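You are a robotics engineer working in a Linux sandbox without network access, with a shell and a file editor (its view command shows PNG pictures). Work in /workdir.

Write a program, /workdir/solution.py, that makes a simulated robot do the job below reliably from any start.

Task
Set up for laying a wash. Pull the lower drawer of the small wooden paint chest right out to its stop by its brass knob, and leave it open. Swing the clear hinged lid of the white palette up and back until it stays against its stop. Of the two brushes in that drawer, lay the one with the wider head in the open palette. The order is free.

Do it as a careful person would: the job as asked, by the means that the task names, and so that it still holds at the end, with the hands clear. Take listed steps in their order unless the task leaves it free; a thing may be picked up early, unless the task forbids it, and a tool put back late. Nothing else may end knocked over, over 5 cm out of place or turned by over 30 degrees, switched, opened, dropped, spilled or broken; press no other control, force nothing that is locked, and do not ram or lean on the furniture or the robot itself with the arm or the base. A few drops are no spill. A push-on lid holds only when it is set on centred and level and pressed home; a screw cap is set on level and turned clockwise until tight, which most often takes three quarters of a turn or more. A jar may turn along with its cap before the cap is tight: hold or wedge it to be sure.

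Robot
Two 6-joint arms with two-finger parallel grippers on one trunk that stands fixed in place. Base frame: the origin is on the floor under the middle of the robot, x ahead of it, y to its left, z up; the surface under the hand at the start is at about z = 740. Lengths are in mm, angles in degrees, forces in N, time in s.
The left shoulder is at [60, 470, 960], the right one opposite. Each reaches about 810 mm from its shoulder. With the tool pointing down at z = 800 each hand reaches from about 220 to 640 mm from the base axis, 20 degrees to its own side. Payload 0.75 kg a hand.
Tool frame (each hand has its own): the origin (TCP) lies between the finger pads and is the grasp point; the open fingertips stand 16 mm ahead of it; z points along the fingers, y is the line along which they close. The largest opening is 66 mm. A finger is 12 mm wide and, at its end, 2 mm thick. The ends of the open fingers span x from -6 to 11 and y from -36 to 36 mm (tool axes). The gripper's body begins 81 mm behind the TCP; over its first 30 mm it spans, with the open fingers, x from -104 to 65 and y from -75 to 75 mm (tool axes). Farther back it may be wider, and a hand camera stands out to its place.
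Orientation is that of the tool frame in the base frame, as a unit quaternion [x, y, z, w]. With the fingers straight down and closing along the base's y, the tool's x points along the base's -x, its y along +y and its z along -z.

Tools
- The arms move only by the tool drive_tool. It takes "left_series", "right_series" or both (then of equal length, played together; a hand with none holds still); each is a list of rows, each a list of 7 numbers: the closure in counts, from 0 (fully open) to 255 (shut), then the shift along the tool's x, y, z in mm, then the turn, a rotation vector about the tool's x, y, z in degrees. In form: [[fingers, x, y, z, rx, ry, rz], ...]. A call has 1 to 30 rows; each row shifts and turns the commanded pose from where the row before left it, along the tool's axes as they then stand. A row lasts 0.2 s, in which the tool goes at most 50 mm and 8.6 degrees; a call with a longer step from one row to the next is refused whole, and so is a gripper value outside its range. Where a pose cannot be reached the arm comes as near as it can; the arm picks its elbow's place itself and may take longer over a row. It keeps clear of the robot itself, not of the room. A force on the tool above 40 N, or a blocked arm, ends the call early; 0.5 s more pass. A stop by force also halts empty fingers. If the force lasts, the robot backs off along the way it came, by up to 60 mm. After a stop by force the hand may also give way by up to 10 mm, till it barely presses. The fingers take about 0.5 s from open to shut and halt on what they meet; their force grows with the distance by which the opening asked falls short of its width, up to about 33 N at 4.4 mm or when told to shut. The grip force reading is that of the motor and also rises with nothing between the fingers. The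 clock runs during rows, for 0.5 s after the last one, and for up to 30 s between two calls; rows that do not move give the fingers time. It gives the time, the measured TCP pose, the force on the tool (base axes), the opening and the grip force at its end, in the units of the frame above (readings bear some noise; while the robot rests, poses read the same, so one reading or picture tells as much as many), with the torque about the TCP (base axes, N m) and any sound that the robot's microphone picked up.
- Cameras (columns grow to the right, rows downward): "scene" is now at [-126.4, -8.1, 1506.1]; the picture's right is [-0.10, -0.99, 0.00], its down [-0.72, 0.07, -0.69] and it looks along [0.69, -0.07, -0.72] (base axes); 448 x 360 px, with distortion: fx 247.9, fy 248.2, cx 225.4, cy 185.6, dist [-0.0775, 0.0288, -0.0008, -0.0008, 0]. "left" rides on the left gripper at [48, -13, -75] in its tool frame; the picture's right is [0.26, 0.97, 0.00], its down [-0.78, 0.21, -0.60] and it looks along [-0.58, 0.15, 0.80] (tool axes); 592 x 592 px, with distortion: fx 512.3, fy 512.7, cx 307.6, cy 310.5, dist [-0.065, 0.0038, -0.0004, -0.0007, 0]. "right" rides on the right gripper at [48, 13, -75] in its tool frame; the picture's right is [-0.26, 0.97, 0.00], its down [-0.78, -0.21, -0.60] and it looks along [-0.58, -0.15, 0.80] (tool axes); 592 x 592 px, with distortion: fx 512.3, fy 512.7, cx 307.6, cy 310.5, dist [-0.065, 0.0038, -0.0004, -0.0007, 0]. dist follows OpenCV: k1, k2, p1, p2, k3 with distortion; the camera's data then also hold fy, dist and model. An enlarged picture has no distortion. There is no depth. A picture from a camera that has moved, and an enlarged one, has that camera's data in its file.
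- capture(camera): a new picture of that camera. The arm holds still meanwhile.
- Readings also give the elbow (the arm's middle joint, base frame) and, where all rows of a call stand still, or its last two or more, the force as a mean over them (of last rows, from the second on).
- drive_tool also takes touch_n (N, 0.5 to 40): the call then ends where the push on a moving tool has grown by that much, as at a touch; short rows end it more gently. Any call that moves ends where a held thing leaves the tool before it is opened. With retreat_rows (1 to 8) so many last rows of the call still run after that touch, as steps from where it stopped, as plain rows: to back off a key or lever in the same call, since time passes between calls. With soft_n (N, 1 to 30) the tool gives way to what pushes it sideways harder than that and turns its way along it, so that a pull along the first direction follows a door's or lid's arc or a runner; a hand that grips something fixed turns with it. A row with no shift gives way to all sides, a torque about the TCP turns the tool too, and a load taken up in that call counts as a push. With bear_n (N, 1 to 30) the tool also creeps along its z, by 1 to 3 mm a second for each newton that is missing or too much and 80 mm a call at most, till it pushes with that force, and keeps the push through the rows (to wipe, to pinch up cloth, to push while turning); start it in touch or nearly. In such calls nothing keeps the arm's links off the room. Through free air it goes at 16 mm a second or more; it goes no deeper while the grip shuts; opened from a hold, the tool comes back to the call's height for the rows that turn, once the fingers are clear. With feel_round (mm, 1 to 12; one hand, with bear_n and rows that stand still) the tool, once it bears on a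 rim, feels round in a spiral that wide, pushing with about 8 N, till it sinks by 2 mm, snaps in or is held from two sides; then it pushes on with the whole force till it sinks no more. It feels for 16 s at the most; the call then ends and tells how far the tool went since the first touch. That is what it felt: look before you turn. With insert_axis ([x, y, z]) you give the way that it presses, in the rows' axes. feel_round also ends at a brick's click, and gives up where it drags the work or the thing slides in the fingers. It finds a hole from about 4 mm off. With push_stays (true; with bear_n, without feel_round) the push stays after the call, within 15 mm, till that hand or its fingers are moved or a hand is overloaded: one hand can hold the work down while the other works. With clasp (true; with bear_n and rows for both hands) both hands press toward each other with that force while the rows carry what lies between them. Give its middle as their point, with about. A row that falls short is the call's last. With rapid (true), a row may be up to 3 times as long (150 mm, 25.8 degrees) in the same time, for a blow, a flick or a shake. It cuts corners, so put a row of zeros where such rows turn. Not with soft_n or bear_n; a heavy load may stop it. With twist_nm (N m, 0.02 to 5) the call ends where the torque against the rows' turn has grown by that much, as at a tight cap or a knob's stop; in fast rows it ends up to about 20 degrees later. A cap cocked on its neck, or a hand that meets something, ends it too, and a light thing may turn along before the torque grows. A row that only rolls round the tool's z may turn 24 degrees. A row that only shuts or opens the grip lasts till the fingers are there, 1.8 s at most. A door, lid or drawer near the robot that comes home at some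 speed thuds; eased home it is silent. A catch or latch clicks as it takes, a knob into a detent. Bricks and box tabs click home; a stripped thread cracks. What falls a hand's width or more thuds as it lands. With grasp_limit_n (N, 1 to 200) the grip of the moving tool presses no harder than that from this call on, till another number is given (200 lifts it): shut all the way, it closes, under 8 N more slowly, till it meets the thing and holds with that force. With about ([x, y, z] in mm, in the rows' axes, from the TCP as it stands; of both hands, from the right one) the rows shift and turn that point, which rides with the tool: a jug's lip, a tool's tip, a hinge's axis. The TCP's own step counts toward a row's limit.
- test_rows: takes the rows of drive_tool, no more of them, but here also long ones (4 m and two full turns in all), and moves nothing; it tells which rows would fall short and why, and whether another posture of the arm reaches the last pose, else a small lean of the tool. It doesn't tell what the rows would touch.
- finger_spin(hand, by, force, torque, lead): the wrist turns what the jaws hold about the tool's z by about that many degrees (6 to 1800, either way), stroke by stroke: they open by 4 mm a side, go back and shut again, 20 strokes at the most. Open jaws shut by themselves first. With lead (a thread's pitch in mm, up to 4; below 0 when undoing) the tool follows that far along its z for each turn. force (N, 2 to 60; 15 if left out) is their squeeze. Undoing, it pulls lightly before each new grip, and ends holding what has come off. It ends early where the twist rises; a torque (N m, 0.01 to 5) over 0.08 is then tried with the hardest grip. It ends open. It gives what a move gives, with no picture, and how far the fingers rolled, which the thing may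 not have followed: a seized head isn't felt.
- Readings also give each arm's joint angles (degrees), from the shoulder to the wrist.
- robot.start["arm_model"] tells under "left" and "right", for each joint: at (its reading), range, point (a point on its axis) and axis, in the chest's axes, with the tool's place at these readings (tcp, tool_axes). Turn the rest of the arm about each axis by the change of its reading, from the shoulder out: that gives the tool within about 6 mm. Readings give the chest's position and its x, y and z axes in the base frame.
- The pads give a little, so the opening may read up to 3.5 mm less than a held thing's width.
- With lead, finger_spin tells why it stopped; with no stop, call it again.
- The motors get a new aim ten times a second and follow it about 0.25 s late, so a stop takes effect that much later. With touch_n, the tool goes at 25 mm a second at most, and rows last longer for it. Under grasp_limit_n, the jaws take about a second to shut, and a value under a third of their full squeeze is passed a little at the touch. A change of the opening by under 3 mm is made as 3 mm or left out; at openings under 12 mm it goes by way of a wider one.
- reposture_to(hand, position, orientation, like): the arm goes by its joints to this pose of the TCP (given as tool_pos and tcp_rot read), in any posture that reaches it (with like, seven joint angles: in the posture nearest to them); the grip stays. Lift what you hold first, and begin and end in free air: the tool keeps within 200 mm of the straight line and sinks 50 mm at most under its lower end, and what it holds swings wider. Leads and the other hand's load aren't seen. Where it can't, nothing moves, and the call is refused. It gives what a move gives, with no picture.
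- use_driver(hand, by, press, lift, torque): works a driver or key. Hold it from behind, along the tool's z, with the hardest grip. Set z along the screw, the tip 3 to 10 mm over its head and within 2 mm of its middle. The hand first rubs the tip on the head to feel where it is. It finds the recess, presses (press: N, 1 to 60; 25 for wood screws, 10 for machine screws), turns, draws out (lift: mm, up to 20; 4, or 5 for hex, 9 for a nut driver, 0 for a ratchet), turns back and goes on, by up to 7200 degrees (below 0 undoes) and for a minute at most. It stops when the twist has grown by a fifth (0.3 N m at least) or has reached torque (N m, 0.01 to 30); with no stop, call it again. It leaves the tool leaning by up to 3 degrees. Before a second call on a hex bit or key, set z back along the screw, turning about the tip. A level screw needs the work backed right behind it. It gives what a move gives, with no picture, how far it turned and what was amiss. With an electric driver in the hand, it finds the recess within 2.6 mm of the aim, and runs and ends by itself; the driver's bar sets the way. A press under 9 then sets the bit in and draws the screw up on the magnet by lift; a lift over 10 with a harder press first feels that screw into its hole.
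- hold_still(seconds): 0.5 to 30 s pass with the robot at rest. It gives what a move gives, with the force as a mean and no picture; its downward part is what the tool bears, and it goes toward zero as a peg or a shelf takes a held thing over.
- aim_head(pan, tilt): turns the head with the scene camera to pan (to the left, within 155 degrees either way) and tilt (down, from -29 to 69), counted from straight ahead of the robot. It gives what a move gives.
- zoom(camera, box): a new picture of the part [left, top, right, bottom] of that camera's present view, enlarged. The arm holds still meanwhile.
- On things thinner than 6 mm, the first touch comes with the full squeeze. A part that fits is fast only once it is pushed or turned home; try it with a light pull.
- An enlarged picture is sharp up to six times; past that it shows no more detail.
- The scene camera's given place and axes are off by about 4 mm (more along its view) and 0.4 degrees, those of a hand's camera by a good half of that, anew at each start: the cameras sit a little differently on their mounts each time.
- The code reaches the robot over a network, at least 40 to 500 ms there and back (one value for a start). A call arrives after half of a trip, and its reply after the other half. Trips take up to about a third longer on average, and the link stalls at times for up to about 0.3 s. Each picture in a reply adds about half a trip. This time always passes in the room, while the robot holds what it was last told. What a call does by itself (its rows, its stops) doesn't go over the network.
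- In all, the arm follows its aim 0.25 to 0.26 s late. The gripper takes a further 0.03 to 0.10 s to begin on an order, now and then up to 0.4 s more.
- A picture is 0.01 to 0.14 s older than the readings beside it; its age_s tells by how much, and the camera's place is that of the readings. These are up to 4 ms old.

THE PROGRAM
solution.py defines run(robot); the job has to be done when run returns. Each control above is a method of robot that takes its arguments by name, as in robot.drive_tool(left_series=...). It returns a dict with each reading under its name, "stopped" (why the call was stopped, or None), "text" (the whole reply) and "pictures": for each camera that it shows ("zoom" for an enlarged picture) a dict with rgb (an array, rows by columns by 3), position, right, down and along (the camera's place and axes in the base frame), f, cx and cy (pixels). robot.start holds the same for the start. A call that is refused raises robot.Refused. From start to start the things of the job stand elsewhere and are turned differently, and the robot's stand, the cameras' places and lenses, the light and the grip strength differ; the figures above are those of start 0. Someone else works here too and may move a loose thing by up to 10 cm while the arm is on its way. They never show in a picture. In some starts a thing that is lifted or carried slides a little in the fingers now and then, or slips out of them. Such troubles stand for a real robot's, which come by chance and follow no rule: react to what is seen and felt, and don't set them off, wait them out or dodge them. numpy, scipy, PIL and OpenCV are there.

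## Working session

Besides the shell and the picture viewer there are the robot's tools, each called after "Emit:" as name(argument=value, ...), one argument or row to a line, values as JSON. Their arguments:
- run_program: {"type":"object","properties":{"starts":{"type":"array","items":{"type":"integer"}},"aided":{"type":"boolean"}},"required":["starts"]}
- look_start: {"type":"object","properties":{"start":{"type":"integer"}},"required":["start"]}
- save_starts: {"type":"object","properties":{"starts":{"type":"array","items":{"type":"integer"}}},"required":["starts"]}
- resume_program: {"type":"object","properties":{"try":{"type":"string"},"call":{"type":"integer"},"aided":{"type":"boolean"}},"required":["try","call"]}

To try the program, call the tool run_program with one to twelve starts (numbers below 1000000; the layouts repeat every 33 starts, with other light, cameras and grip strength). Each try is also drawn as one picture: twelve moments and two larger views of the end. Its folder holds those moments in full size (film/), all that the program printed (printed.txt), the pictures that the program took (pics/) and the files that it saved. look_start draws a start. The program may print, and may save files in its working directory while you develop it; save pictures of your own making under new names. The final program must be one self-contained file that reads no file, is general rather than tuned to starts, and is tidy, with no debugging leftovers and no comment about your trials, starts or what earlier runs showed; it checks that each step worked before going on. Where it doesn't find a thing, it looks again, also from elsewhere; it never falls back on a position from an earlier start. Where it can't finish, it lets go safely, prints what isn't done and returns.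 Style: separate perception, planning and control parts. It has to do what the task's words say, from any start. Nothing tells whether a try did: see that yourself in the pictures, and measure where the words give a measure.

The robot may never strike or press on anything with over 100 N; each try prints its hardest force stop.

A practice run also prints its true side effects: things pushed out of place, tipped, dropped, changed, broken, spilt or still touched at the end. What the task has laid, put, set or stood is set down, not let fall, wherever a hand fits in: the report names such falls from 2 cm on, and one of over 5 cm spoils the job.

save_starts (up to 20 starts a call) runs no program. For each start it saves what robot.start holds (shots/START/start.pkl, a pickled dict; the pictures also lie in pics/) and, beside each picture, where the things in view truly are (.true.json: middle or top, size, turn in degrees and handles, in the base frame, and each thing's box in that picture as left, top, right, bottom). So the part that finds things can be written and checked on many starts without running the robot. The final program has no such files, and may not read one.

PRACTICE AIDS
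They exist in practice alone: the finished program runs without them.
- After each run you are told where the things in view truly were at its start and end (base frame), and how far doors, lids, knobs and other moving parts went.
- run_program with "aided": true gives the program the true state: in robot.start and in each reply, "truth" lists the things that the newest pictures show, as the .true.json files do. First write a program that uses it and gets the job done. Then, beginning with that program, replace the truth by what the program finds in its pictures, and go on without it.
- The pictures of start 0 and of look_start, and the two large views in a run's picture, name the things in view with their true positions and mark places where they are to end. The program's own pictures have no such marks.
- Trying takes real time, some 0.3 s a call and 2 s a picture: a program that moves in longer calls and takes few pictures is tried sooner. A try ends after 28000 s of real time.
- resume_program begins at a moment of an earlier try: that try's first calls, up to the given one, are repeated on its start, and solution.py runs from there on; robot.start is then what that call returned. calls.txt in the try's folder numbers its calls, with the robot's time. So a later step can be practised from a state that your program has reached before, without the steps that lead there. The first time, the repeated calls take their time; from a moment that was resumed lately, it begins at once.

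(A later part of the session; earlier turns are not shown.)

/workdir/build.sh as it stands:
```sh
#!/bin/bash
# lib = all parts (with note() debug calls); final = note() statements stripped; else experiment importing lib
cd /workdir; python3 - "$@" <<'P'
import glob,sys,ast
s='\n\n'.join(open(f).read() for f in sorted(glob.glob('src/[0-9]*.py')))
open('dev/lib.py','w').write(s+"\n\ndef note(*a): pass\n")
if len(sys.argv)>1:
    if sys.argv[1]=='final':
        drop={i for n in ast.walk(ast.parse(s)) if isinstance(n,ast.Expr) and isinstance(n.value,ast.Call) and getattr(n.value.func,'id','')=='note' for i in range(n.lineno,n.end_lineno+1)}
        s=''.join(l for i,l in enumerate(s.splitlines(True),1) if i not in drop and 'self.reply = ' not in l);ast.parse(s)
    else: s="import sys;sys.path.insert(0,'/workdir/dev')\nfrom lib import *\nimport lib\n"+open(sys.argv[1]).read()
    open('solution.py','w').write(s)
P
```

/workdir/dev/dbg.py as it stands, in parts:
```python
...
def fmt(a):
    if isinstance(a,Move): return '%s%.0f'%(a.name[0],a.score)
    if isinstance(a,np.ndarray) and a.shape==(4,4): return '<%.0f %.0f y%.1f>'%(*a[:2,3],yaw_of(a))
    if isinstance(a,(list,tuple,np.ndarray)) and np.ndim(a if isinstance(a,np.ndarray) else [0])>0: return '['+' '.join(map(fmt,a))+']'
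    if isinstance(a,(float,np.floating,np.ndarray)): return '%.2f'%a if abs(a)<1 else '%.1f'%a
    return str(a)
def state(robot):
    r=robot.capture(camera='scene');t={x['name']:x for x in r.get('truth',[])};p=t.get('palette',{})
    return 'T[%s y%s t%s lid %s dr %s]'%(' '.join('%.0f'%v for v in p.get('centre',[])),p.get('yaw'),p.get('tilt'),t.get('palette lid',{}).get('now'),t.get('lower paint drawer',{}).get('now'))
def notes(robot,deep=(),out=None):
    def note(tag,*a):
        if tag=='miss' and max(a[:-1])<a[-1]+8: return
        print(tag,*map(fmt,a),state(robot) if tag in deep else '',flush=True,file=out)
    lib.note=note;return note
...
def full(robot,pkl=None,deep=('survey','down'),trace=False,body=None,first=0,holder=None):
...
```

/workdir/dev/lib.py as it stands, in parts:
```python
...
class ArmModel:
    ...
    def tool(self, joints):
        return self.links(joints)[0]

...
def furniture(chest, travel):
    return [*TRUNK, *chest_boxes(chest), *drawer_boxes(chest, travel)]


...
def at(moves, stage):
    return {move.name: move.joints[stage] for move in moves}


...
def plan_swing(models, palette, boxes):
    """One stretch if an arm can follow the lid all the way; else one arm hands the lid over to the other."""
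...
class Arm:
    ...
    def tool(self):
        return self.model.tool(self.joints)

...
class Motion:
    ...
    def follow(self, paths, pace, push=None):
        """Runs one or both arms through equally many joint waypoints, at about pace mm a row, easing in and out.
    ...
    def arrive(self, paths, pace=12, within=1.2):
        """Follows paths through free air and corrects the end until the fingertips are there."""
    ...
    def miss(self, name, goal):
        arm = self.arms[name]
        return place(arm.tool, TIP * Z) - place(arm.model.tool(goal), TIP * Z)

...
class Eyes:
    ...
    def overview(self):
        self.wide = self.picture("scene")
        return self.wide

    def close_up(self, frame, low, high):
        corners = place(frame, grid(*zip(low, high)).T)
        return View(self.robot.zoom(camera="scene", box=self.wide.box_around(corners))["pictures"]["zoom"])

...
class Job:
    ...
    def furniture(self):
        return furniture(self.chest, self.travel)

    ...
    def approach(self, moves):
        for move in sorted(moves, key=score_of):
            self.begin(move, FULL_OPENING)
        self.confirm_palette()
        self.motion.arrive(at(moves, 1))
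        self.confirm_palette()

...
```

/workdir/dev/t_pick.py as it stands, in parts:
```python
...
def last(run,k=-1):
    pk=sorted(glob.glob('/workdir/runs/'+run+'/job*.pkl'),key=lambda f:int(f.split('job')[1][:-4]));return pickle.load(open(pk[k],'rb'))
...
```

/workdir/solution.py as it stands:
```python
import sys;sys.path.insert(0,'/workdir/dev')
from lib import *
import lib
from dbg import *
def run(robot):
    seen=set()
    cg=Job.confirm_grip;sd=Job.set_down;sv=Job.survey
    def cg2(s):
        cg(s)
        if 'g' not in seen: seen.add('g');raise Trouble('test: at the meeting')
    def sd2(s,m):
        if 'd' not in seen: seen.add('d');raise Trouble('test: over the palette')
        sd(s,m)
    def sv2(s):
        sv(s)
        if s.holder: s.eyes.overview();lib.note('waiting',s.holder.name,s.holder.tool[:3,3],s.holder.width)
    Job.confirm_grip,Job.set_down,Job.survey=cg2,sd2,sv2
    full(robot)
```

Emit:
run_program(
  starts=[309,275,271,296],
  aided=true,
)

```text
start 309: the program ran to its end; ended at 984 s after 365 calls; force stops 0; side effects: none; picture: runs/114_start309/film.png
truly, at the start (base frame, mm): lower paint drawer middle [735.0, -290.0, 769.0], slid to 0.0 (shut 0.0, open 155.0); palette lid middle [394.0, 142.0, 784.0], turned to -0.0 degrees (shut 0.0, open 109.0); palette middle [397.0, 143.0, 756.0], turned -161.0 degrees
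truly, at the end (base frame, mm): lower paint drawer middle [578.0, -304.0, 769.0], slid to 153.5 (shut 0.0, open 155.0); palette lid middle [567.0, 204.0, 853.0], turned to 109.0 degrees (shut 0.0, open 109.0); wide wash brush middle [403.0, 149.0, 752.0], turned 140.0 degrees; palette middle [398.0, 142.0, 756.0], turned -160.0 degrees
truly, parts that move: lower paint drawer slides from 0 (shut) to 155 (open) mm: 0 at the start, 0 to 155 on the way, 153.5 at the end; palette lid turns from 0 (shut) to 109 (open) degrees: -0 at the start, -0 to 109 on the way, 109 at the end; upper paint drawer slides from 0 (shut) to 155 (open) mm: 0 at the start, 0 to 0 on the way, 0 at the end; easel frame turns from 0 (shut) to 7 (open) degrees: 0 at the start, 0 to 0 on the way, 0 at the end
Trouble: stopped in row 15 (right hand): the held thing left the tool; the commanded pose is now the measured one
Trouble: test: at the meeting
Trouble: the brush has slid in the fingers
Trouble: test: over the palette
Done.

start 275: the program ran to its end; ended at 1001 s after 352 calls; force stops 0; side effects: none; picture: runs/114_start275/film.png
truly, at the start (base frame, mm): lower paint drawer middle [834.0, -241.0, 769.0], slid to 0.0 (shut 0.0, open 155.0); palette lid middle [508.0, 198.0, 784.0], turned to -0.0 degrees (shut 0.0, open 109.0); palette middle [508.0, 201.0, 756.0], turned -87.0 degrees
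truly, at the end (base frame, mm): lower paint drawer middle [677.0, -256.0, 769.0], slid to 154.9 (shut 0.0, open 155.0); palette lid middle [439.0, 373.0, 853.0], turned to 109.0 degrees (shut 0.0, open 109.0); wide wash brush middle [470.0, 186.0, 751.0], turned 167.0 degrees; palette middle [480.0, 197.0, 756.0], turned -77.0 degrees
truly, parts that move: lower paint drawer slides from 0 (shut) to 155 (open) mm: 0 at the start, 0 to 155 on the way, 154.9 at the end; palette lid turns from 0 (shut) to 109 (open) degrees: -0 at the start, -0 to 109 on the way, 109 at the end; upper paint drawer slides from 0 (shut) to 155 (open) mm: 0 at the start, 0 to 0 on the way, 0 at the end
Trouble: a hand is held up on its way
Trouble: test: at the meeting
Trouble: test: over the palette
Done.

start 271: the program ran to its end; ended at 1289 s after 474 calls; force stops 0; side effects: none; picture: runs/114_start271/film.png
truly, at the start (base frame, mm): lower paint drawer middle [785.0, -190.0, 769.0], slid to 0.0 (shut 0.0, open 155.0); palette lid middle [405.0, 184.0, 784.0], turned to -0.0 degrees (shut 0.0, open 109.0); palette middle [405.0, 181.0, 756.0], turned 90.0 degrees
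truly, at the end (base frame, mm): lower paint drawer middle [629.0, -205.0, 769.0], slid to 153.6 (shut 0.0, open 155.0); palette lid middle [479.0, 3.0, 853.0], turned to 109.0 degrees (shut 0.0, open 109.0); wide wash brush middle [431.0, 175.0, 750.0], turned 169.0 degrees; palette middle [406.0, 168.0, 756.0], turned 114.0 degrees
truly, parts that move: lower paint drawer slides from 0 (shut) to 155 (open) mm: 0 at the start, 0 to 155 on the way, 153.6 at the end; palette lid turns from 0 (shut) to 109 (open) degrees: -0 at the start, -0 to 109 on the way, 109 at the end; upper paint drawer slides from 0 (shut) to 155 (open) mm: 0 at the start, 0 to 0 on the way, 0 at the end
Trouble: a hand is held up on its way
Trouble: test: at the meeting
Trouble: test: over the palette
Done.

start 296: the program ran to its end; ended at 1062 s after 362 calls; force stops 0; side effects: none; picture: runs/114_start296/film.png
truly, at the start (base frame, mm): lower paint drawer middle [784.0, -191.0, 769.0], slid to 0.0 (shut 0.0, open 155.0); palette lid middle [444.0, 141.0, 784.0], turned to -0.0 degrees (shut 0.0, open 109.0); palette middle [444.0, 138.0, 756.0], turned 83.0 degrees
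truly, at the end (base frame, mm): lower paint drawer middle [626.0, -209.0, 769.0], slid to 155.0 (shut 0.0, open 155.0); palette lid middle [477.0, -26.0, 853.0], turned to 109.0 degrees (shut 0.0, open 109.0); wide wash brush middle [450.0, 161.0, 750.0], turned 161.0 degrees; palette middle [440.0, 151.0, 756.0], turned 102.0 degrees
truly, parts that move: lower paint drawer slides from 0 (shut) to 155 (open) mm: 0 at the start, 0 to 155 on the way, 155 at the end; palette lid turns from 0 (shut) to 109 (open) degrees: -0 at the start, -0 to 109 on the way, 109 at the end; upper paint drawer slides from 0 (shut) to 155 (open) mm: 0 at the start, 0 to 0 on the way, 0 at the end
Trouble: test: at the meeting
Trouble: test: over the palette
Done.
```

```bash
cd /workdir; for s in 309 275 271 296; do echo == $s; grep -nE "TROUBLE|waiting|meet|grip|miss|lay|pick|down" runs/114_start$s/notes.txt | cut -c1-190; done
```

```text
== 309
55:pick r9 -0.50 
58:TROUBLE stopped in row 15 (right hand): the held thing left the tool; the comm <move_brush pick follow _send> #209 
66:pick r8 -3.0 
70:meeting 38.0 6.0 8.6 0.99 420.0 900.0 25.0 300.0 
71:meet r22 l23 
73:grip [-8.0 1.4 -3.8 62.0 1.4 -3.8] 
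74:TROUBLE test: at the meeting <move_brush hand_over cg2> #250 
80:waiting right [427.3 -526.0 846.4] 8.8 
81:meeting 38.0 6.0 8.6 0.99 420.0 900.0 25.0 300.0 
82:meet r22 l23 
84:grip [-20.2 1.8 -5.0 49.8 2.6 -7.3] 
85:TROUBLE the brush has slid in the fingers <move_brush hand_over cg2 confirm_grip> #283 
91:waiting right [439.0 -542.3 853.2] 8.4 
92:meeting 58.0 26.0 11.5 0.79 420.0 900.0 25.0 270.0 
93:meet r22 l23 
95:grip False 
96:lay l25 
99:TROUBLE test: over the palette <move_brush sd2> #331 
105:waiting left [379.4 402.4 847.0] 9.0 
106:lay l25 
110:down [-0.44 0.68 0.41] T[398 142 756 y-160.0 t0 lid 109.0 dr 153.5]
== 275
20:miss 22.4 6.1 1.2 
21:TROUBLE a hand is held up on its way <work_on_lid unlatch shove clasp approach arrive> #90 
73:pick r2 1.0 
77:meeting 39.2 7.2 10.4 0.82 470.0 900.0 -25.0 300.0 
78:meet r24 l22 
80:grip [-7.2 -1.5 5.1 61.8 1.9 -6.6] 
81:TROUBLE test: at the meeting <move_brush hand_over cg2> #279 
87:waiting right [422.9 -448.1 846.1] 9.0 
88:meeting 39.2 7.2 10.4 0.82 470.0 900.0 -25.0 300.0 
89:meet r24 l22 
91:grip [-9.2 -1.6 5.5 59.8 1.8 -6.2] 
92:lay l25 
95:TROUBLE test: over the palette <move_brush sd2> #317 
101:waiting left [510.5 146.7 847.4] 9.0 
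102:lay l25 
106:down [-2.5 2.3 -1.3] T[480 197 756 y-77.0 t0 lid 109.0 dr 154.9]
== 271
43:miss 28.5 10 
44:TROUBLE a hand is held up on its way <work_on_lid open_up swing arrive> #181 
108:pick r9 -3.5 
112:meeting 39.2 7.2 10.6 0.81 420.0 1060.0 -25.0 300.0 
113:meet r21 l19 
115:grip [-12.0 0.42 -2.0 58.0 0.42 -2.0] 
116:TROUBLE test: at the meeting <move_brush hand_over cg2> #402 
122:waiting right [445.9 -382.2 845.5] 8.9 
123:meeting 39.2 7.2 10.6 0.81 420.0 1060.0 -25.0 300.0 
124:meet r21 l19 
126:grip [-12.0 0.42 -2.0 58.0 0.42 -2.0] 
127:lay l24 
130:TROUBLE test: over the palette <move_brush sd2> #442 
136:waiting left [510.6 486.6 843.7] 8.2 
137:lay l24 
141:down [-0.34 1.8 0.30] T[406 168 756 y114.0 t0 lid 109.0 dr 153.6]
== 296
71:pick r8 -7.0 
75:meeting 39.2 7.2 10.6 0.94 420.0 1060.0 25.0 300.0 
76:meet r19 l19 
78:grip [4.0 1.2 -5.9 74.0 1.2 -5.9] 
79:TROUBLE test: at the meeting <move_brush hand_over cg2> #289 
85:waiting right [479.6 -448.4 845.4] 9.5 
86:meeting 39.2 7.2 10.6 0.94 420.0 1060.0 25.0 300.0 
87:meet r19 l19 
89:grip [4.0 1.2 -5.9 74.0 1.2 -5.9] 
90:lay l25 
93:TROUBLE test: over the palette <move_brush sd2> #330 
99:waiting left [487.7 485.0 844.8] 6.8 
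100:lay l25 
104:down [-1.8 1.9 -0.76] T[440 151 756 y102.0 t0 lid 109.0 dr 155.0]
```

```bash
cd /workdir; sed -n 1,45p runs/114_start275/notes.txt | cut -c1-170; echo; sed -n 1,75p runs/114_start271/notes.txt | cut -c1-170
```

```text
share 0.95 <524 206 y-85.1> <518 203 y-86.7> 
share 0.94 <518 203 y-86.6> <518 203 y-86.7> 
travel 0.23 0.06 
survey <518 203 y-86.7> <737 -251 y4.7> 0 0.00 #15 T[508 201 756 y-87.0 t0 lid -0.0 dr 0.0]
confirm 0.94 0.03 0.09 
confirm level -0.00 
cal 0.95 
share 0.94 <518 203 y-86.6> <518 202 y-86.6> 
travel 0.23 0.06 
survey <518 202 y-86.6> <737 -251 y4.7> 0 0.00 #48 T[508 201 756 y-87.0 t0 lid -0.0 dr 0.0]
confirm 0.94 0.07 0.09 
confirm level -0.00 
cal 0.96 
share 0.94 <518 203 y-86.7> <518 202 y-86.6> 
travel 0.23 0.06 
survey <518 202 y-86.6> <737 -251 y4.7> 0 0.00 #83 T[508 201 756 y-87.0 t0 lid -0.0 dr 0.0]
shove <518 202 y-74.6> [r17 l15] 
confirm 0.77 0.23 0.15 
confirm level -0.01 
miss 22.4 6.1 1.2 
TROUBLE a hand is held up on its way <work_on_lid unlatch shove clasp approach arrive> #90 
share 0.92 <459 226 y-83.9> <458 226 y-83.8> 
travel 0.23 0.06 
survey <458 226 y-83.8> <737 -251 y4.7> 0 0.00 #104 T[449 224 756 y-84.0 t0 lid -0.0 dr 0.0]
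pry [r16 l20] 20.0 [86.8 67.2] 
confirm 0.91 0.40 0.32 
confirm level -0.05 
confirm 0.91 0.40 0.32 
confirm level -0.05 
confirm level 0.01 
share 0.95 <458 227 y-83.9> <458 228 y-83.9> 
travel 0.23 0.06 
survey <458 228 y-83.9> <737 -251 y4.7> 0 -1.0 #141 T[449 225 756 y-84.0 t0 lid 2.6 dr 0.0]
shove <490 211 y-76.7> [r20 l20] 
confirm 0.78 0.69 0.65 
confirm level -0.05 
confirm 0.84 0.66 0.64 
confirm level -0.05 
share 0.92 <488 206 y-79.2> <488 206 y-79.2> 
travel 0.23 0.06 
survey <488 206 y-79.2> <737 -251 y4.7> 0 0.00 #173 T[479 204 756 y-79.0 t0 lid 2.5 dr 0.0]
swing [r14 l39] 
confirm 0.95 0.25 0.52 
confirm level 0.13 
confirm 0.95 0.23 0.59 

share 0.77 <415 175 y88.9> <415 172 y89.8> 
share 0.80 <415 172 y89.8> <415 172 y89.8> 
travel 0.22 0.05 
survey <415 172 y89.8> <692 -211 y5.2> 0 1.0 #15 T[405 181 756 y90.0 t0 lid -0.0 dr 0.0]
confirm 0.80 0.13 0.32 
confirm level 0.00 
cal 0.97 
share 0.78 <415 173 y89.8> <415 172 y89.9> 
travel 0.22 0.06 
survey <415 172 y89.9> <691 -211 y5.2> 0 1.0 #55 T[405 181 756 y90.0 t0 lid -0.0 dr 0.0]
confirm 0.78 0.13 0.24 
confirm level -0.00 
cal 0.94 
share 0.80 <415 172 y89.8> <415 173 y89.9> 
travel 0.22 0.05 
survey <415 173 y89.9> <692 -211 y5.2> 0 1.0 #93 T[405 181 756 y90.0 t0 lid -0.0 dr 0.0]
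shove <415 173 y113.9> [l21 r14] 
confirm 0.73 0.37 0.15 
confirm level -0.02 
confirm 0.75 0.40 0.19 
confirm level -0.01 
share 0.93 <412 170 y113.2> <412 171 y113.1> 
travel 0.21 0.06 
survey <412 171 y113.1> <691 -212 y5.2> 0 -1.0 #124 T[402 178 756 y113.0 t0 lid -0.0 dr 0.0]
pry [l21 r25] 20.0 [85.6 82.1] 
confirm 0.86 0.18 0.41 
confirm level -0.28 
confirm 0.83 0.20 0.47 
confirm level -0.31 
confirm level -0.36 
share 0.95 <410 172 y112.9> <410 172 y112.8> 
travel 0.21 0.06 
survey <410 172 y112.8> <691 -211 y5.2> 0 2.0 #158 T[400 180 756 y113.0 t0 lid 2.6 dr 0.0]
swing [l16] 
confirm 0.93 0.15 0.53 
confirm level -0.28 
confirm 0.94 0.14 0.34 
confirm level -0.33 
confirm 0.92 1.4 1.6 
confirm level -0.33 
confirm 0.93 9.3 9.6 
confirm level -0.20 
miss 28.5 10 
TROUBLE a hand is held up on its way <work_on_lid open_up swing arrive> #181 
share 0.85 <495 -8 y112.6> <495 -9 y112.3> 
clear 99.4 
travel 0.22 0.06 
survey <495 -9 y112.3> <691 -211 y4.9> 0 -1.0 #194 T[483 1 756 y113.0 t0 lid 2.6 dr -0.0]
shove <495 -9 y124.3> [l19 r22] 
confirm 0.88 0.26 1.3 
confirm level -0.41 
confirm 0.85 0.24 1.2 
confirm level -0.34 
share 0.91 <496 -13 y122.0> <496 -14 y122.0> 
clear 99.2 
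travel 0.21 0.06 
survey <496 -14 y122.0> <691 -210 y4.9> 0 0.00 #224 T[484 -4 756 y122.0 t0 lid 2.6 dr 0.0]
pry [l19 r23] 28.0 [69.7 104.7] 
confirm 0.92 0.19 0.84 
confirm level -0.44 
confirm 0.92 0.27 0.74 
confirm level -0.52 
confirm level -0.46 
share 0.92 <495 -14 y121.8> <496 -15 y121.7> 
clear 98.7 
travel 0.22 0.05 
survey <496 -15 y121.7> <692 -211 y4.9> 0 1.0 #257 T[484 -5 756 y122.0 t0 lid 2.6 dr 0.0]
shove <423 144 y111.8> [l21 r23] 
confirm 0.92 0.14 1.1 
confirm level -0.48 
confirm 0.91 0.24 1.2 
confirm level -0.49 
share 0.94 <423 143 y112.9> <423 143 y112.8> 
clear 100.3 
travel 0.22 0.05 
```

```bash
cd /workdir; sed -n 158,184p runs/114_start271/calls.txt | cut -c1-200; ls runs/114_start271/pics | grep png | tr '\n' ' ' | cut -c1-1500; cat mont.py
```

```text
158 434.2 s zoom
159 434.4 s capture
160 435.3 s zoom
161 438.5 s drive_tool
162 442.5 s drive_tool
163 442.6 s zoom
164 447.7 s drive_tool
165 449.9 s drive_tool
166 449.9 s zoom
167 454.0 s drive_tool
168 456.2 s drive_tool
169 459.4 s drive_tool
170 459.5 s zoom
171 464.2 s drive_tool
172 469.4 s drive_tool
173 469.5 s zoom
174 474.4 s drive_tool
175 479.0 s drive_tool
176 483.6 s drive_tool
177 488.2 s drive_tool
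178 492.8 s drive_tool
179 497.4 s drive_tool
180 502.8 s drive_tool
181 507.0 s drive_tool
182 510.1 s drive_tool
183 513.9 s drive_tool
184 516.0 s drive_tool
000_left.png 000_right.png 000_scene.png 006_scene.png 007_zoom.png 008_scene.png 009_zoom.png 010_zoom.png 011_zoom.png 012_zoom.png 013_scene.png 014_zoom.png 015_zoom.png 016_zoom.png 017_scene.png 021_left.png 026_left.png 034_left.png 041_left.png 047_left.png 057_left.png 064_zoom.png 065_zoom.png 066_zoom.png 067_scene.png 068_zoom.png 069_zoom.png 070_zoom.png 071_scene.png 075_right.png 080_right.png 085_right.png 094_right.png 100_right.png 106_right.png 111_zoom.png 112_zoom.png 113_zoom.png 114_scene.png 115_zoom.png 116_zoom.png 117_zoom.png 118_scene.png 124_zoom.png 130_zoom.png 148_zoom.png 149_zoom.png 150_scene.png 151_zoom.png 152_zoom.png 153_zoom.png 154_scene.png 160_zoom.png 165_zoom.png 176_zoom.png 186_zoom.png 187_zoom.png 188_scene.png 189_zoom.png 190_zoom.png 191_zoom.png 192_scene.png 193_zoom.png 196_zoom.png 199_zoom.png 204_zoom.png 207_zoom.png 224_zoom.png 225_zoom.png 226_zoom.png 227_scene.png 228_zoom.png 229_zoom.png 230_zoom.png 231_scene.png 236_zoom.png 241_zoom.png 256_zoom.png 257_zoom.png 258_zoom.png 259_scene.png 260_zoom.png 261_zoom.png 262_zoom.png 263_scene.png 268_zoom.png 273_zoom.png 282_zoom.png 291_zoom.png 292_zoom.png 293_zoom.png 294_scene.png 295_zoom.png 296_zoom.png 297_zoom.png 298_scene.png 303_zoom.png 308_zoom.png 325_zoom.png 326_zoom.png 327_zoom.png 328_scene.png 329_zoom.png 330_zoom.png 331_zoom.png 332_scene.png 333_zoom.png 336_zoom.png 339_zoom.png 345_zoom.png 350_zoom.png 355_zoom.png 376_zoom.png 377
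import sys,glob
from PIL import Image,ImageDraw
run=sys.argv[1];fs=[f for n in sys.argv[2:] for f in glob.glob('runs/%s/pics/%03d_*.png'%(run,int(n)))]
c=4 if len(fs)>6 else 3;w,h=448,360
W=Image.new('RGB',(c*w,h*((len(fs)+c-1)//c)))
for i,f in enumerate(fs):
    im=Image.open(f).convert('RGB');im.thumbnail((w,h));ImageDraw.Draw(im).text((4,4),f.split('/')[-1],fill='yellow');W.paste(im,((i%c)*w,(i//c)*h))
W.save('/tmp/m.png')
```

```bash
cd /workdir; python3 mont.py 114_start271 192 193 196 199 204 207 224 227 231
```

```text
(no output)
```

View /tmp/m.png

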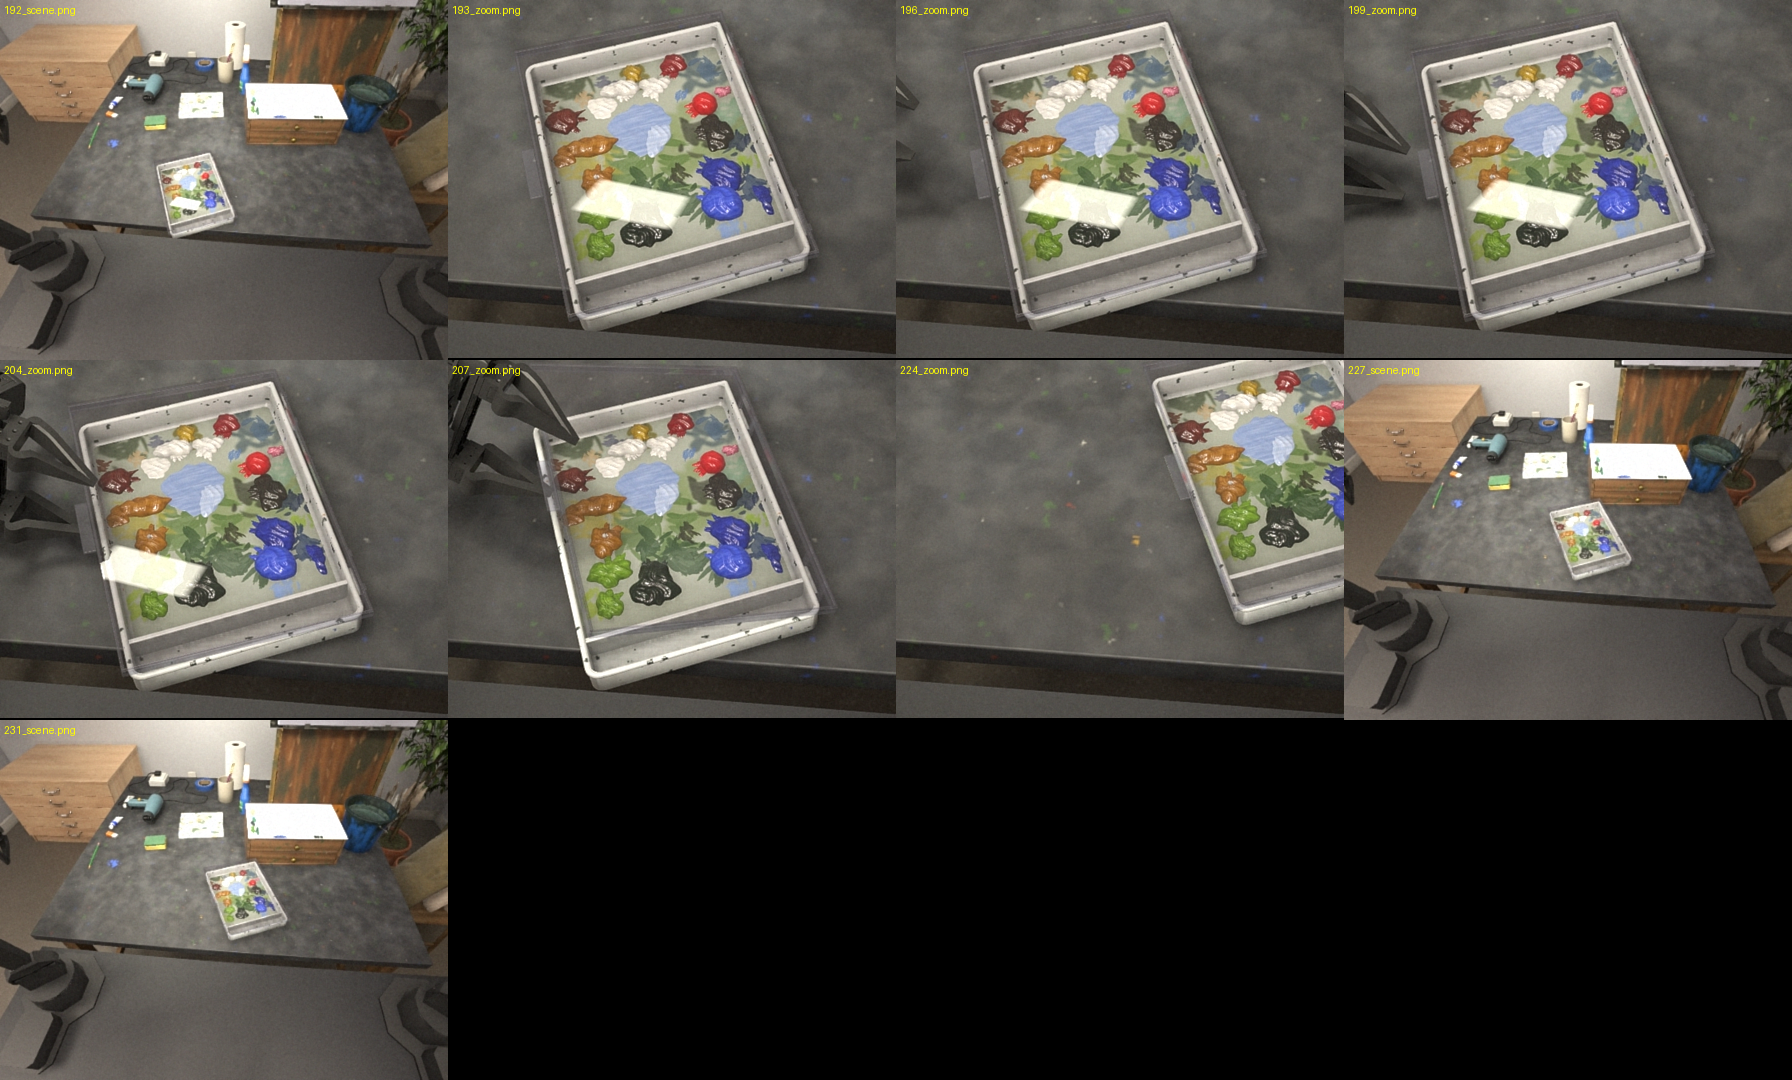

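```bash
cd /workdir; cat > swings.py <<'E'
import glob,re,os,numpy as np
rows=[]
for f in sorted(glob.glob('runs/*/notes.txt')):
    if int(f[5:8])<50: continue
    L=open(f).read().splitlines();last=None
    for i,l in enumerate(L):
        m=re.match(r'survey <(-?\d+) (-?\d+) y(-?[\d.]+)>',l)
        if m: last=np.array(m.groups(),float)
        if l.startswith('swing') and last is not None:
            c=[];tr=''
            for k in L[i+1:]:
                if k.startswith('confirm') and 'level' not in k: c.append(k.split()[2])
                if k.startswith('TROUBLE'): tr=k[8:40]
                m=re.match(r'survey <(-?\d+) (-?\d+) y(-?[\d.]+)> <[^>]*> (\d+)',k)
                if m:
                    n=np.array(m.groups(),float);rows.append((np.hypot(*(n[:2]-last[:2])),f[5:-10],int(f.split('start')[1].split('/')[0])%33,l.strip(),c,n[2]-last[2],n[3],tr));break
print(len(rows))
for r in sorted(rows,key=lambda r:-r[0])[:60]: print('%.0f'%r[0],*r[1:5],'dyaw%.0f lid%d'%r[5:7],r[7])
print(np.percentile([float(r[4][3]) for r in rows if len(r[4])>3],[50,75,90,95,99]))
E
python3 swings.py
```

```text
93
200 114_start271 7 swing [l16] ['0.15', '0.14', '1.4', '9.3'] dyaw-0 lid0 a hand is held up on its way <wo
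24 050_start26 26 swing [r30 l38] ['0.02', '0.10', '1.2', '22.9'] dyaw1 lid1 
19 114_start271 7 swing [l31 r40] ['0.13', '0.07', '0.38', '2.8', '18.8'] dyaw1 lid109 
18 071_start125 26 swing [r29 l39] ['0.21', '0.15', '0.30', '1.7', '18.6'] dyaw0 lid109 
17 062_start50 17 swing [r30 l37] ['0.08', '0.12', '0.43', '0.83', '17.5'] dyaw-0 lid1 
17 083_start172 7 swing [l31 r40] ['0.10', '0.10', '0.06', '2.9', '18.4'] dyaw1 lid109 
13 070_start115 16 swing [r27 l37] ['0.05', '0.03', '0.57', '3.1', '13.7'] dyaw-0 lid1 
13 083_start182 17 swing [r30 l38] ['0.06', '0.02', '0.18', '3.0', '13.1'] dyaw0 lid109 
13 107_start280 16 swing [r27 l37] ['0.05', '0.09', '0.57', '2.5', '14.3'] dyaw0 lid109 
11 064_start106 7 swing [l31 r40] ['0.09', '0.12', '0.18', '1.9', '12.0'] dyaw0 lid1 
11 053_start41 8 swing [r26 l41] ['0.06', '0.08', '11.5', '11.6'] dyaw-0 lid0 
10 071_start131 32 swing [l31 r40] ['0.16', '0.18', '0.23', '0.62', '11.4'] dyaw1 lid109 
9 053_start47 14 swing [r21] ['0.13', '0.16', '24.7'] dyaw-2 lid1 the palette does not lie as it d
7 114_start275 11 swing [r14 l39] ['0.25', '0.23', '0.37', '0.49', '11.6'] dyaw2 lid109 
7 053_start41 8 swing [r26 l41] ['0.20', '0.11', '9.9', '9.8'] dyaw-1 lid0 
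6 062_start36 3 swing [r17 l41] ['0.10', '0.03', '0.26', '0.26', '11.3'] dyaw-2 lid1 
6 106_start275 11 swing [r18 l13] ['0.37', '0.39', '0.35', '0.59', '10.3'] dyaw2 lid109 
6 070_start123 24 swing [r26 l17] ['0.05', '0.03', '0.33', '0.66', '7.4'] dyaw2 lid1 
5 053_start51 18 swing [l20] ['0.06', '0.11', '7.4'] dyaw1 lid1 
5 053_start51 18 swing [l20] ['0.06', '0.12', '7.2'] dyaw1 lid1 
5 050_start9 9 swing [l25 r40] ['0.19', '0.12', '0.25', '5.9'] dyaw2 lid1 
5 071_start141 9 swing [l24 r40] ['0.04', '0.05', '0.47', '0.32', '8.1'] dyaw2 lid109 
4 050_start28 28 swing [l18] ['0.10', '0.13', '6.3'] dyaw0 lid0 
4 053_start63 30 swing [r24] ['0.05', '0.03', '6.0'] dyaw0 lid1 
4 062_start44 11 swing [r17 l29] ['0.16', '0.19', '0.20', '0.37', '7.3'] dyaw1 lid1 
4 053_start42 9 swing [l25 r40] ['0.03', '0.10', '0.29', '5.5'] dyaw1 lid1 
4 083_start174 9 swing [l24 r40] ['0.10', '0.09', '0.41', '0.58', '4.6'] dyaw1 lid109 
3 053_start63 30 swing [r24] ['0.07', '0.06', '4.7'] dyaw0 lid1 
3 053_start63 30 swing [r24] ['0.05', '0.08', '4.8'] dyaw0 lid1 
3 053_start63 30 swing [r25] ['0.33', '0.03', '4.1'] dyaw1 lid1 
3 083_start165 0 swing [r17] ['0.06', '0.06', '3.0', '5.2'] dyaw-1 lid109 
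3 114_start309 12 swing [l18] ['0.12', '0.16', '1.9', '5.3'] dyaw1 lid109 
2 064_start111 12 swing [l18] ['0.09', '0.06', '2.1', '3.9'] dyaw1 lid1 
2 070_start121 22 swing [r25 l41] ['0.07', '0.05', '1.0', '1.3', '4.1'] dyaw-1 lid1 
2 071_start129 30 swing [r24] ['0.08', '0.13', '3.1', '3.2'] dyaw0 lid109 
2 071_start130 31 swing [l15] ['0.18', '0.07', '3.4', '5.8'] dyaw1 lid109 
2 053_start33 0 swing [r17] ['0.14', '0.22', '3.4'] dyaw-1 lid1 
2 053_start63 30 swing [r24] ['0.18', '0.18', '3.5'] dyaw0 lid1 
2 053_start63 30 swing [r24] ['0.11', '0.13', '3.1'] dyaw0 lid1 
2 064_start104 5 swing [r24 l39] ['0.18', '0.23', '0.33', '0.36', '2.9'] dyaw1 lid1 
2 064_start110 11 swing [r20 l29] ['0.25', '0.25', '0.34', '0.28', '3.3'] dyaw1 lid1 
1 050_start0 0 swing [r17] ['0.05', '0.07', '2.2'] dyaw-0 lid1 
1 050_start28 28 swing [l18] ['0.02', '0.02', '2.3'] dyaw0 lid1 
1 050_start31 31 swing [l15] ['1.0', '0.80', '2.8'] dyaw0 lid1 
1 053_start47 14 swing [r18] ['0.11', '0.12', '0.74'] dyaw0 lid1 
1 062_start53 20 swing [l25 r39] ['0.15', '0.13', '2.7', '2.7', '2.7'] dyaw-0 lid1 
1 064_start108 9 swing [l26 r39] ['0.12', '0.14', '1.0', '0.44', '1.5'] dyaw0 lid1 
1 070_start122 23 swing [r21] ['0.12', '0.09', '1.4', '2.2'] dyaw0 lid1 
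1 071_start127 28 swing [l20] ['0.04', '0.08', '0.88', '1.1'] dyaw0 lid109 
1 071_start146 14 swing [l24 r39] ['0.10', '0.11', '0.42', '0.68', '1.4'] dyaw0 lid109 
1 083_start184 19 swing [l24] ['0.05', '0.05', '2.6', '3.0'] dyaw-0 lid109 
1 050_start21 21 swing [l19] ['0.02', '0.05', '1.2'] dyaw-0 lid1 
1 050_start22 22 swing [r25 l41] ['0.03', '0.07', '0.36', '0.72'] dyaw-0 lid1 
1 050_start23 23 swing [l18] ['0.12', '0.03', '1.1'] dyaw-0 lid1 
1 050_start29 29 swing [r26 l19] ['0.09', '0.03', '0.09', '0.46'] dyaw0 lid1 
1 052_start35 2 swing [l17] ['0.09', '0.16', '2.1'] dyaw0 lid1 
1 053_start51 18 swing [l20] ['0.04', '0.04', '0.67'] dyaw0 lid1 
1 053_start67 1 swing [r17 l32] ['0.11', '0.15', '0.34', '0.76'] dyaw0 lid1 
1 062_start47 14 swing [l24 r39] ['0.08', '0.13', '0.72', '0.94', '1.0'] dyaw-0 lid1 
1 062_start63 30 swing [r19] ['0.10', '0.14', '1.9', '1.2'] dyaw-0 lid1 
[ 0.9    2.55   5.29   7.43  14.877]
```

```bash
cd /workdir; ls runs/114_start271/*.pkl; cat > dev/e_sw2.py <<'E'
from dbg import *
def run(robot):
    def body(j,note):
        j.eyes.overview()
        moves=plan_swing(j.models,j.palette,j.furniture());print(fmt(moves))
        m=moves[0];arm=j.arms[m.name]
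        inv=np.linalg.inv(j.palette)
        for q in m.joints:
            t=inv@arm.model.tool(q);print('plan',t[:3,3].round(),t[:3,2].round(2),t[:3,1].round(2),q.round())
        j.approach([m]);j.motion.arrive(at([m],2),6)
        for st in range(3,len(m.joints)):
            j.motion.follow(at([m],st),6 if st<5 else 10)
            j.eyes.close_up(j.palette,(-260,-185,740),(160,185,960));robot.capture(camera=m.name)
            print(st,(inv[:3,:3]@j.motion.miss(m.name,m.joints[st])).round(1),state(robot),j.motion.reply[m.name+'_contact_force'])
    full(robot,'114_start271/job158.pkl',body=body)
E
./build.sh dev/e_sw2.py
```

```text
runs/114_start271/job125.pkl
runs/114_start271/job159.pkl
runs/114_start271/job16.pkl
runs/114_start271/job195.pkl
runs/114_start271/job225.pkl
runs/114_start271/job258.pkl
runs/114_start271/job290.pkl
runs/114_start271/job338.pkl
runs/114_start271/job373.pkl
runs/114_start271/job416.pkl
runs/114_start271/job451.pkl
runs/114_start271/job470.pkl
runs/114_start271/job56.pkl
runs/114_start271/job94.pkl
```

Emit:
resume_program(
  try="114_start271",
  call=159,
  aided=true,
)

```text
start 271: the program crashed; ended at 434 s after 0 calls; force stops 0; side effects: lower drawer was not taken as far as it goes; picture: runs/115_start271/film.png
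truly, at the start (base frame, mm): lower paint drawer middle [785.0, -190.0, 769.0], slid to 0.0 (shut 0.0, open 155.0); palette lid middle [405.0, 184.0, 784.0], turned to -0.0 degrees (shut 0.0, open 109.0); palette middle [405.0, 181.0, 756.0], turned 90.0 degrees
truly, at the end (base frame, mm): lower paint drawer middle [785.0, -190.0, 769.0], slid to 0.0 (shut 0.0, open 155.0); palette lid middle [399.0, 181.0, 789.0], turned to 2.6 degrees (shut 0.0, open 109.0); palette middle [400.0, 180.0, 756.0], turned 113.0 degrees
truly, parts that move: lower paint drawer slides from 0 (shut) to 155 (open) mm: 0 at the start, 0 to 0 on the way, 0 at the end; palette lid turns from 0 (shut) to 109 (open) degrees: -0 at the start, -0 to 5.5 on the way, 2.6 at the end; upper paint drawer slides from 0 (shut) to 155 (open) mm: 0 at the start, 0 to 0 on the way, 0 at the end
Traceback (most recent call last):
  File "solution.py", line 18, in run
    full(robot,'114_start271/job158.pkl',body=body)
    ~~~~^^^^^^^^^^^^^^^^^^^^^^^^^^^^^^^^^^^^^^^^^^^
  File "/workdir/dev/dbg.py", line 66, in full
    if body: body(Job(R()),note)
                  ~~~^^^^^
  File "/workdir/dev/dbg.py", line 43, in i2
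    d,ms=pickle.load(open('/workdir/runs/'+pkl,'rb'));vars(self).update(d)
                     ~~~~^^^^^^^^^^^^^^^^^^^^^^^^^^^
FileNotFoundError: [Errno 2] No such file or directory: '/workdir/runs/114_start271/job158.pkl'
```

```bash
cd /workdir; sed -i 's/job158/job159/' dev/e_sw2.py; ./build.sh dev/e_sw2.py
```

```text
(no output)
```

Emit:
resume_program(
  try="114_start271",
  call=159,
  aided=true,
)

```text
start 271: the program ran to its end; ended at 516 s after 49 calls; force stops 0; side effects: palette was pushed out of place; lower drawer was not taken as far as it goes; picture: runs/116_start271/film.png
truly, at the start (base frame, mm): lower paint drawer middle [785.0, -190.0, 769.0], slid to 0.0 (shut 0.0, open 155.0); palette lid middle [405.0, 184.0, 784.0], turned to -0.0 degrees (shut 0.0, open 109.0); palette middle [405.0, 181.0, 756.0], turned 90.0 degrees
truly, at the end (base frame, mm): lower paint drawer middle [785.0, -190.0, 769.0], slid to -0.0 (shut 0.0, open 155.0); palette lid middle [482.0, 17.0, 789.0], turned to 2.6 degrees (shut 0.0, open 109.0); palette middle [483.0, 16.0, 756.0], turned 112.0 degrees; test board middle [805.0, -187.0, 890.0], turned -175.0 degrees; upper paint drawer middle [785.0, -190.0, 835.0], slid to 0.0 (shut 0.0, open 155.0)
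truly, parts that move: lower paint drawer slides from 0 (shut) to 155 (open) mm: 0 at the start, 0 to 0 on the way, -0 at the end; palette lid turns from 0 (shut) to 109 (open) degrees: -0 at the start, -0 to 56.4 on the way, 2.6 at the end; upper paint drawer slides from 0 (shut) to 155 (open) mm: 0 at the start, 0 to 0 on the way, 0 at the end
[l16]
plan [168.  -8. 871.] [-0.8  0.5 -0.2] [ 0.3  0.  -1. ] [-12.  28. 129.  69.  83. -60.]
plan [149.  -8. 804.] [-0.8  0.5 -0.2] [ 0.3  0.  -1. ] [ -9.  41. 124.  73.  78. -68.]
plan [122.  -8. 812.] [-0.8  0.5 -0.2] [ 0.3  0.  -1. ] [ -4.  40. 123.  77.  78. -65.]
plan [114.  -8. 829.] [-0.8  0.5 -0.2] [ 0.3  0.  -1. ] [ -3.  37. 124.  78.  78. -62.]
plan [ 82.  -1. 883.] [-0.8  0.5 -0.4] [ 0.5 -0.  -0.9] [  5.  22. 123.  73.  71. -37.]
plan [ 47.  -1. 931.] [-0.8  0.3 -0.6] [ 0.6  0.  -0.8] [ 13.   9. 123.  73.  58. -19.]
plan [ -1.  -0. 969.] [-0.7  0.1 -0.7] [ 0.7 -0.  -0.7] [ 24.   4. 116.  61.  43.   5.]
plan [-52.   0. 982.] [-0.7 -0.  -0.8] [ 0.8 -0.  -0.7] [ 35.   6. 106.  35.  33.  38.]
plan [-101.    0.  973.] [-0.5 -0.2 -0.8] [ 0.8 -0.  -0.6] [45. 14. 95.  1. 33. 72.]
plan [-157.    0.  968.] [-0.4 -0.4 -0.8] [ 0.9 -0.  -0.5] [ 52.  27.  76. -21.  46.  93.]
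plan [-210.   -0.  950.] [-0.3 -0.6 -0.8] [ 0.9 -0.  -0.4] [ 58.  45.  50. -33.  62.  97.]
plan [-190.   40. 1004.] [-0.3 -0.6 -0.8] [ 0.9 -0.  -0.4] [ 62.  37.  55. -33.  68.  98.]
3 [-0.6 -0.6  0.2] T[401 177 756 y113.0 t0 lid 4.8 dr 0.0] [3.4, 1.3, -7.3]
4 [ 0.1 -1.2  0.2] T[403 172 756 y113.0 t0 lid 18.8 dr 0.0] [5.4, 1.2, -3.8]
5 [ 1.9  1.2 -1.2] T[404 169 756 y113.0 t0 lid 32.1 dr 0.0] [2.4, 0.5, -3.3]
6 [-1.9 -1.6  3.2] T[407 166 756 y112.0 t0 lid 47.2 dr 0.0] [4.4, -1.0, -0.9]
7 [-0.3 -0.7  7.5] T[414 154 756 y112.0 t0 lid 56.4 dr 0.0] [1.8, 0.1, 4.6]
8 [ 0.  -0.1 -1.6] T[444 88 756 y112.0 t0 lid 48.6 dr 0.0] [7.9, -4.4, 6.6]
9 [ 0.5  1.  -0.3] T[469 40 756 y112.0 t0 lid 48.5 dr 0.0] [-2.1, 5.0, -2.2]
10 [ 0.1  1.8 -5.6] T[483 16 756 y112.0 t0 lid 51.7 dr -0.0] [10.4, -16.3, 2.7]
11 [ 1.1  0.9 -4.4] T[483 16 756 y112.0 t0 lid 2.6 dr -0.0] [4.6, -10.1, 0.9]
```

```bash
cd /workdir; ls runs/116_start271/pics | grep png | tr '\n' ' '
```

```text
197_scene.png 198_scene.png 201_zoom.png 203_zoom.png 207_zoom.png 208_left.png 209_scene.png 212_zoom.png 213_left.png 214_scene.png 216_zoom.png 217_left.png 218_scene.png 220_zoom.png 221_left.png 222_scene.png 225_zoom.png 226_left.png 227_scene.png 230_zoom.png 231_left.png 232_scene.png 235_zoom.png 236_left.png 237_scene.png 240_zoom.png 241_left.png 242_scene.png 244_zoom.png 245_left.png 246_scene.png 
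```

```bash
cd /workdir; python3 mont.py 116_start271 212 216 220 225 230 235 213 217 221 226 231 236
```

```text
(no output)
```

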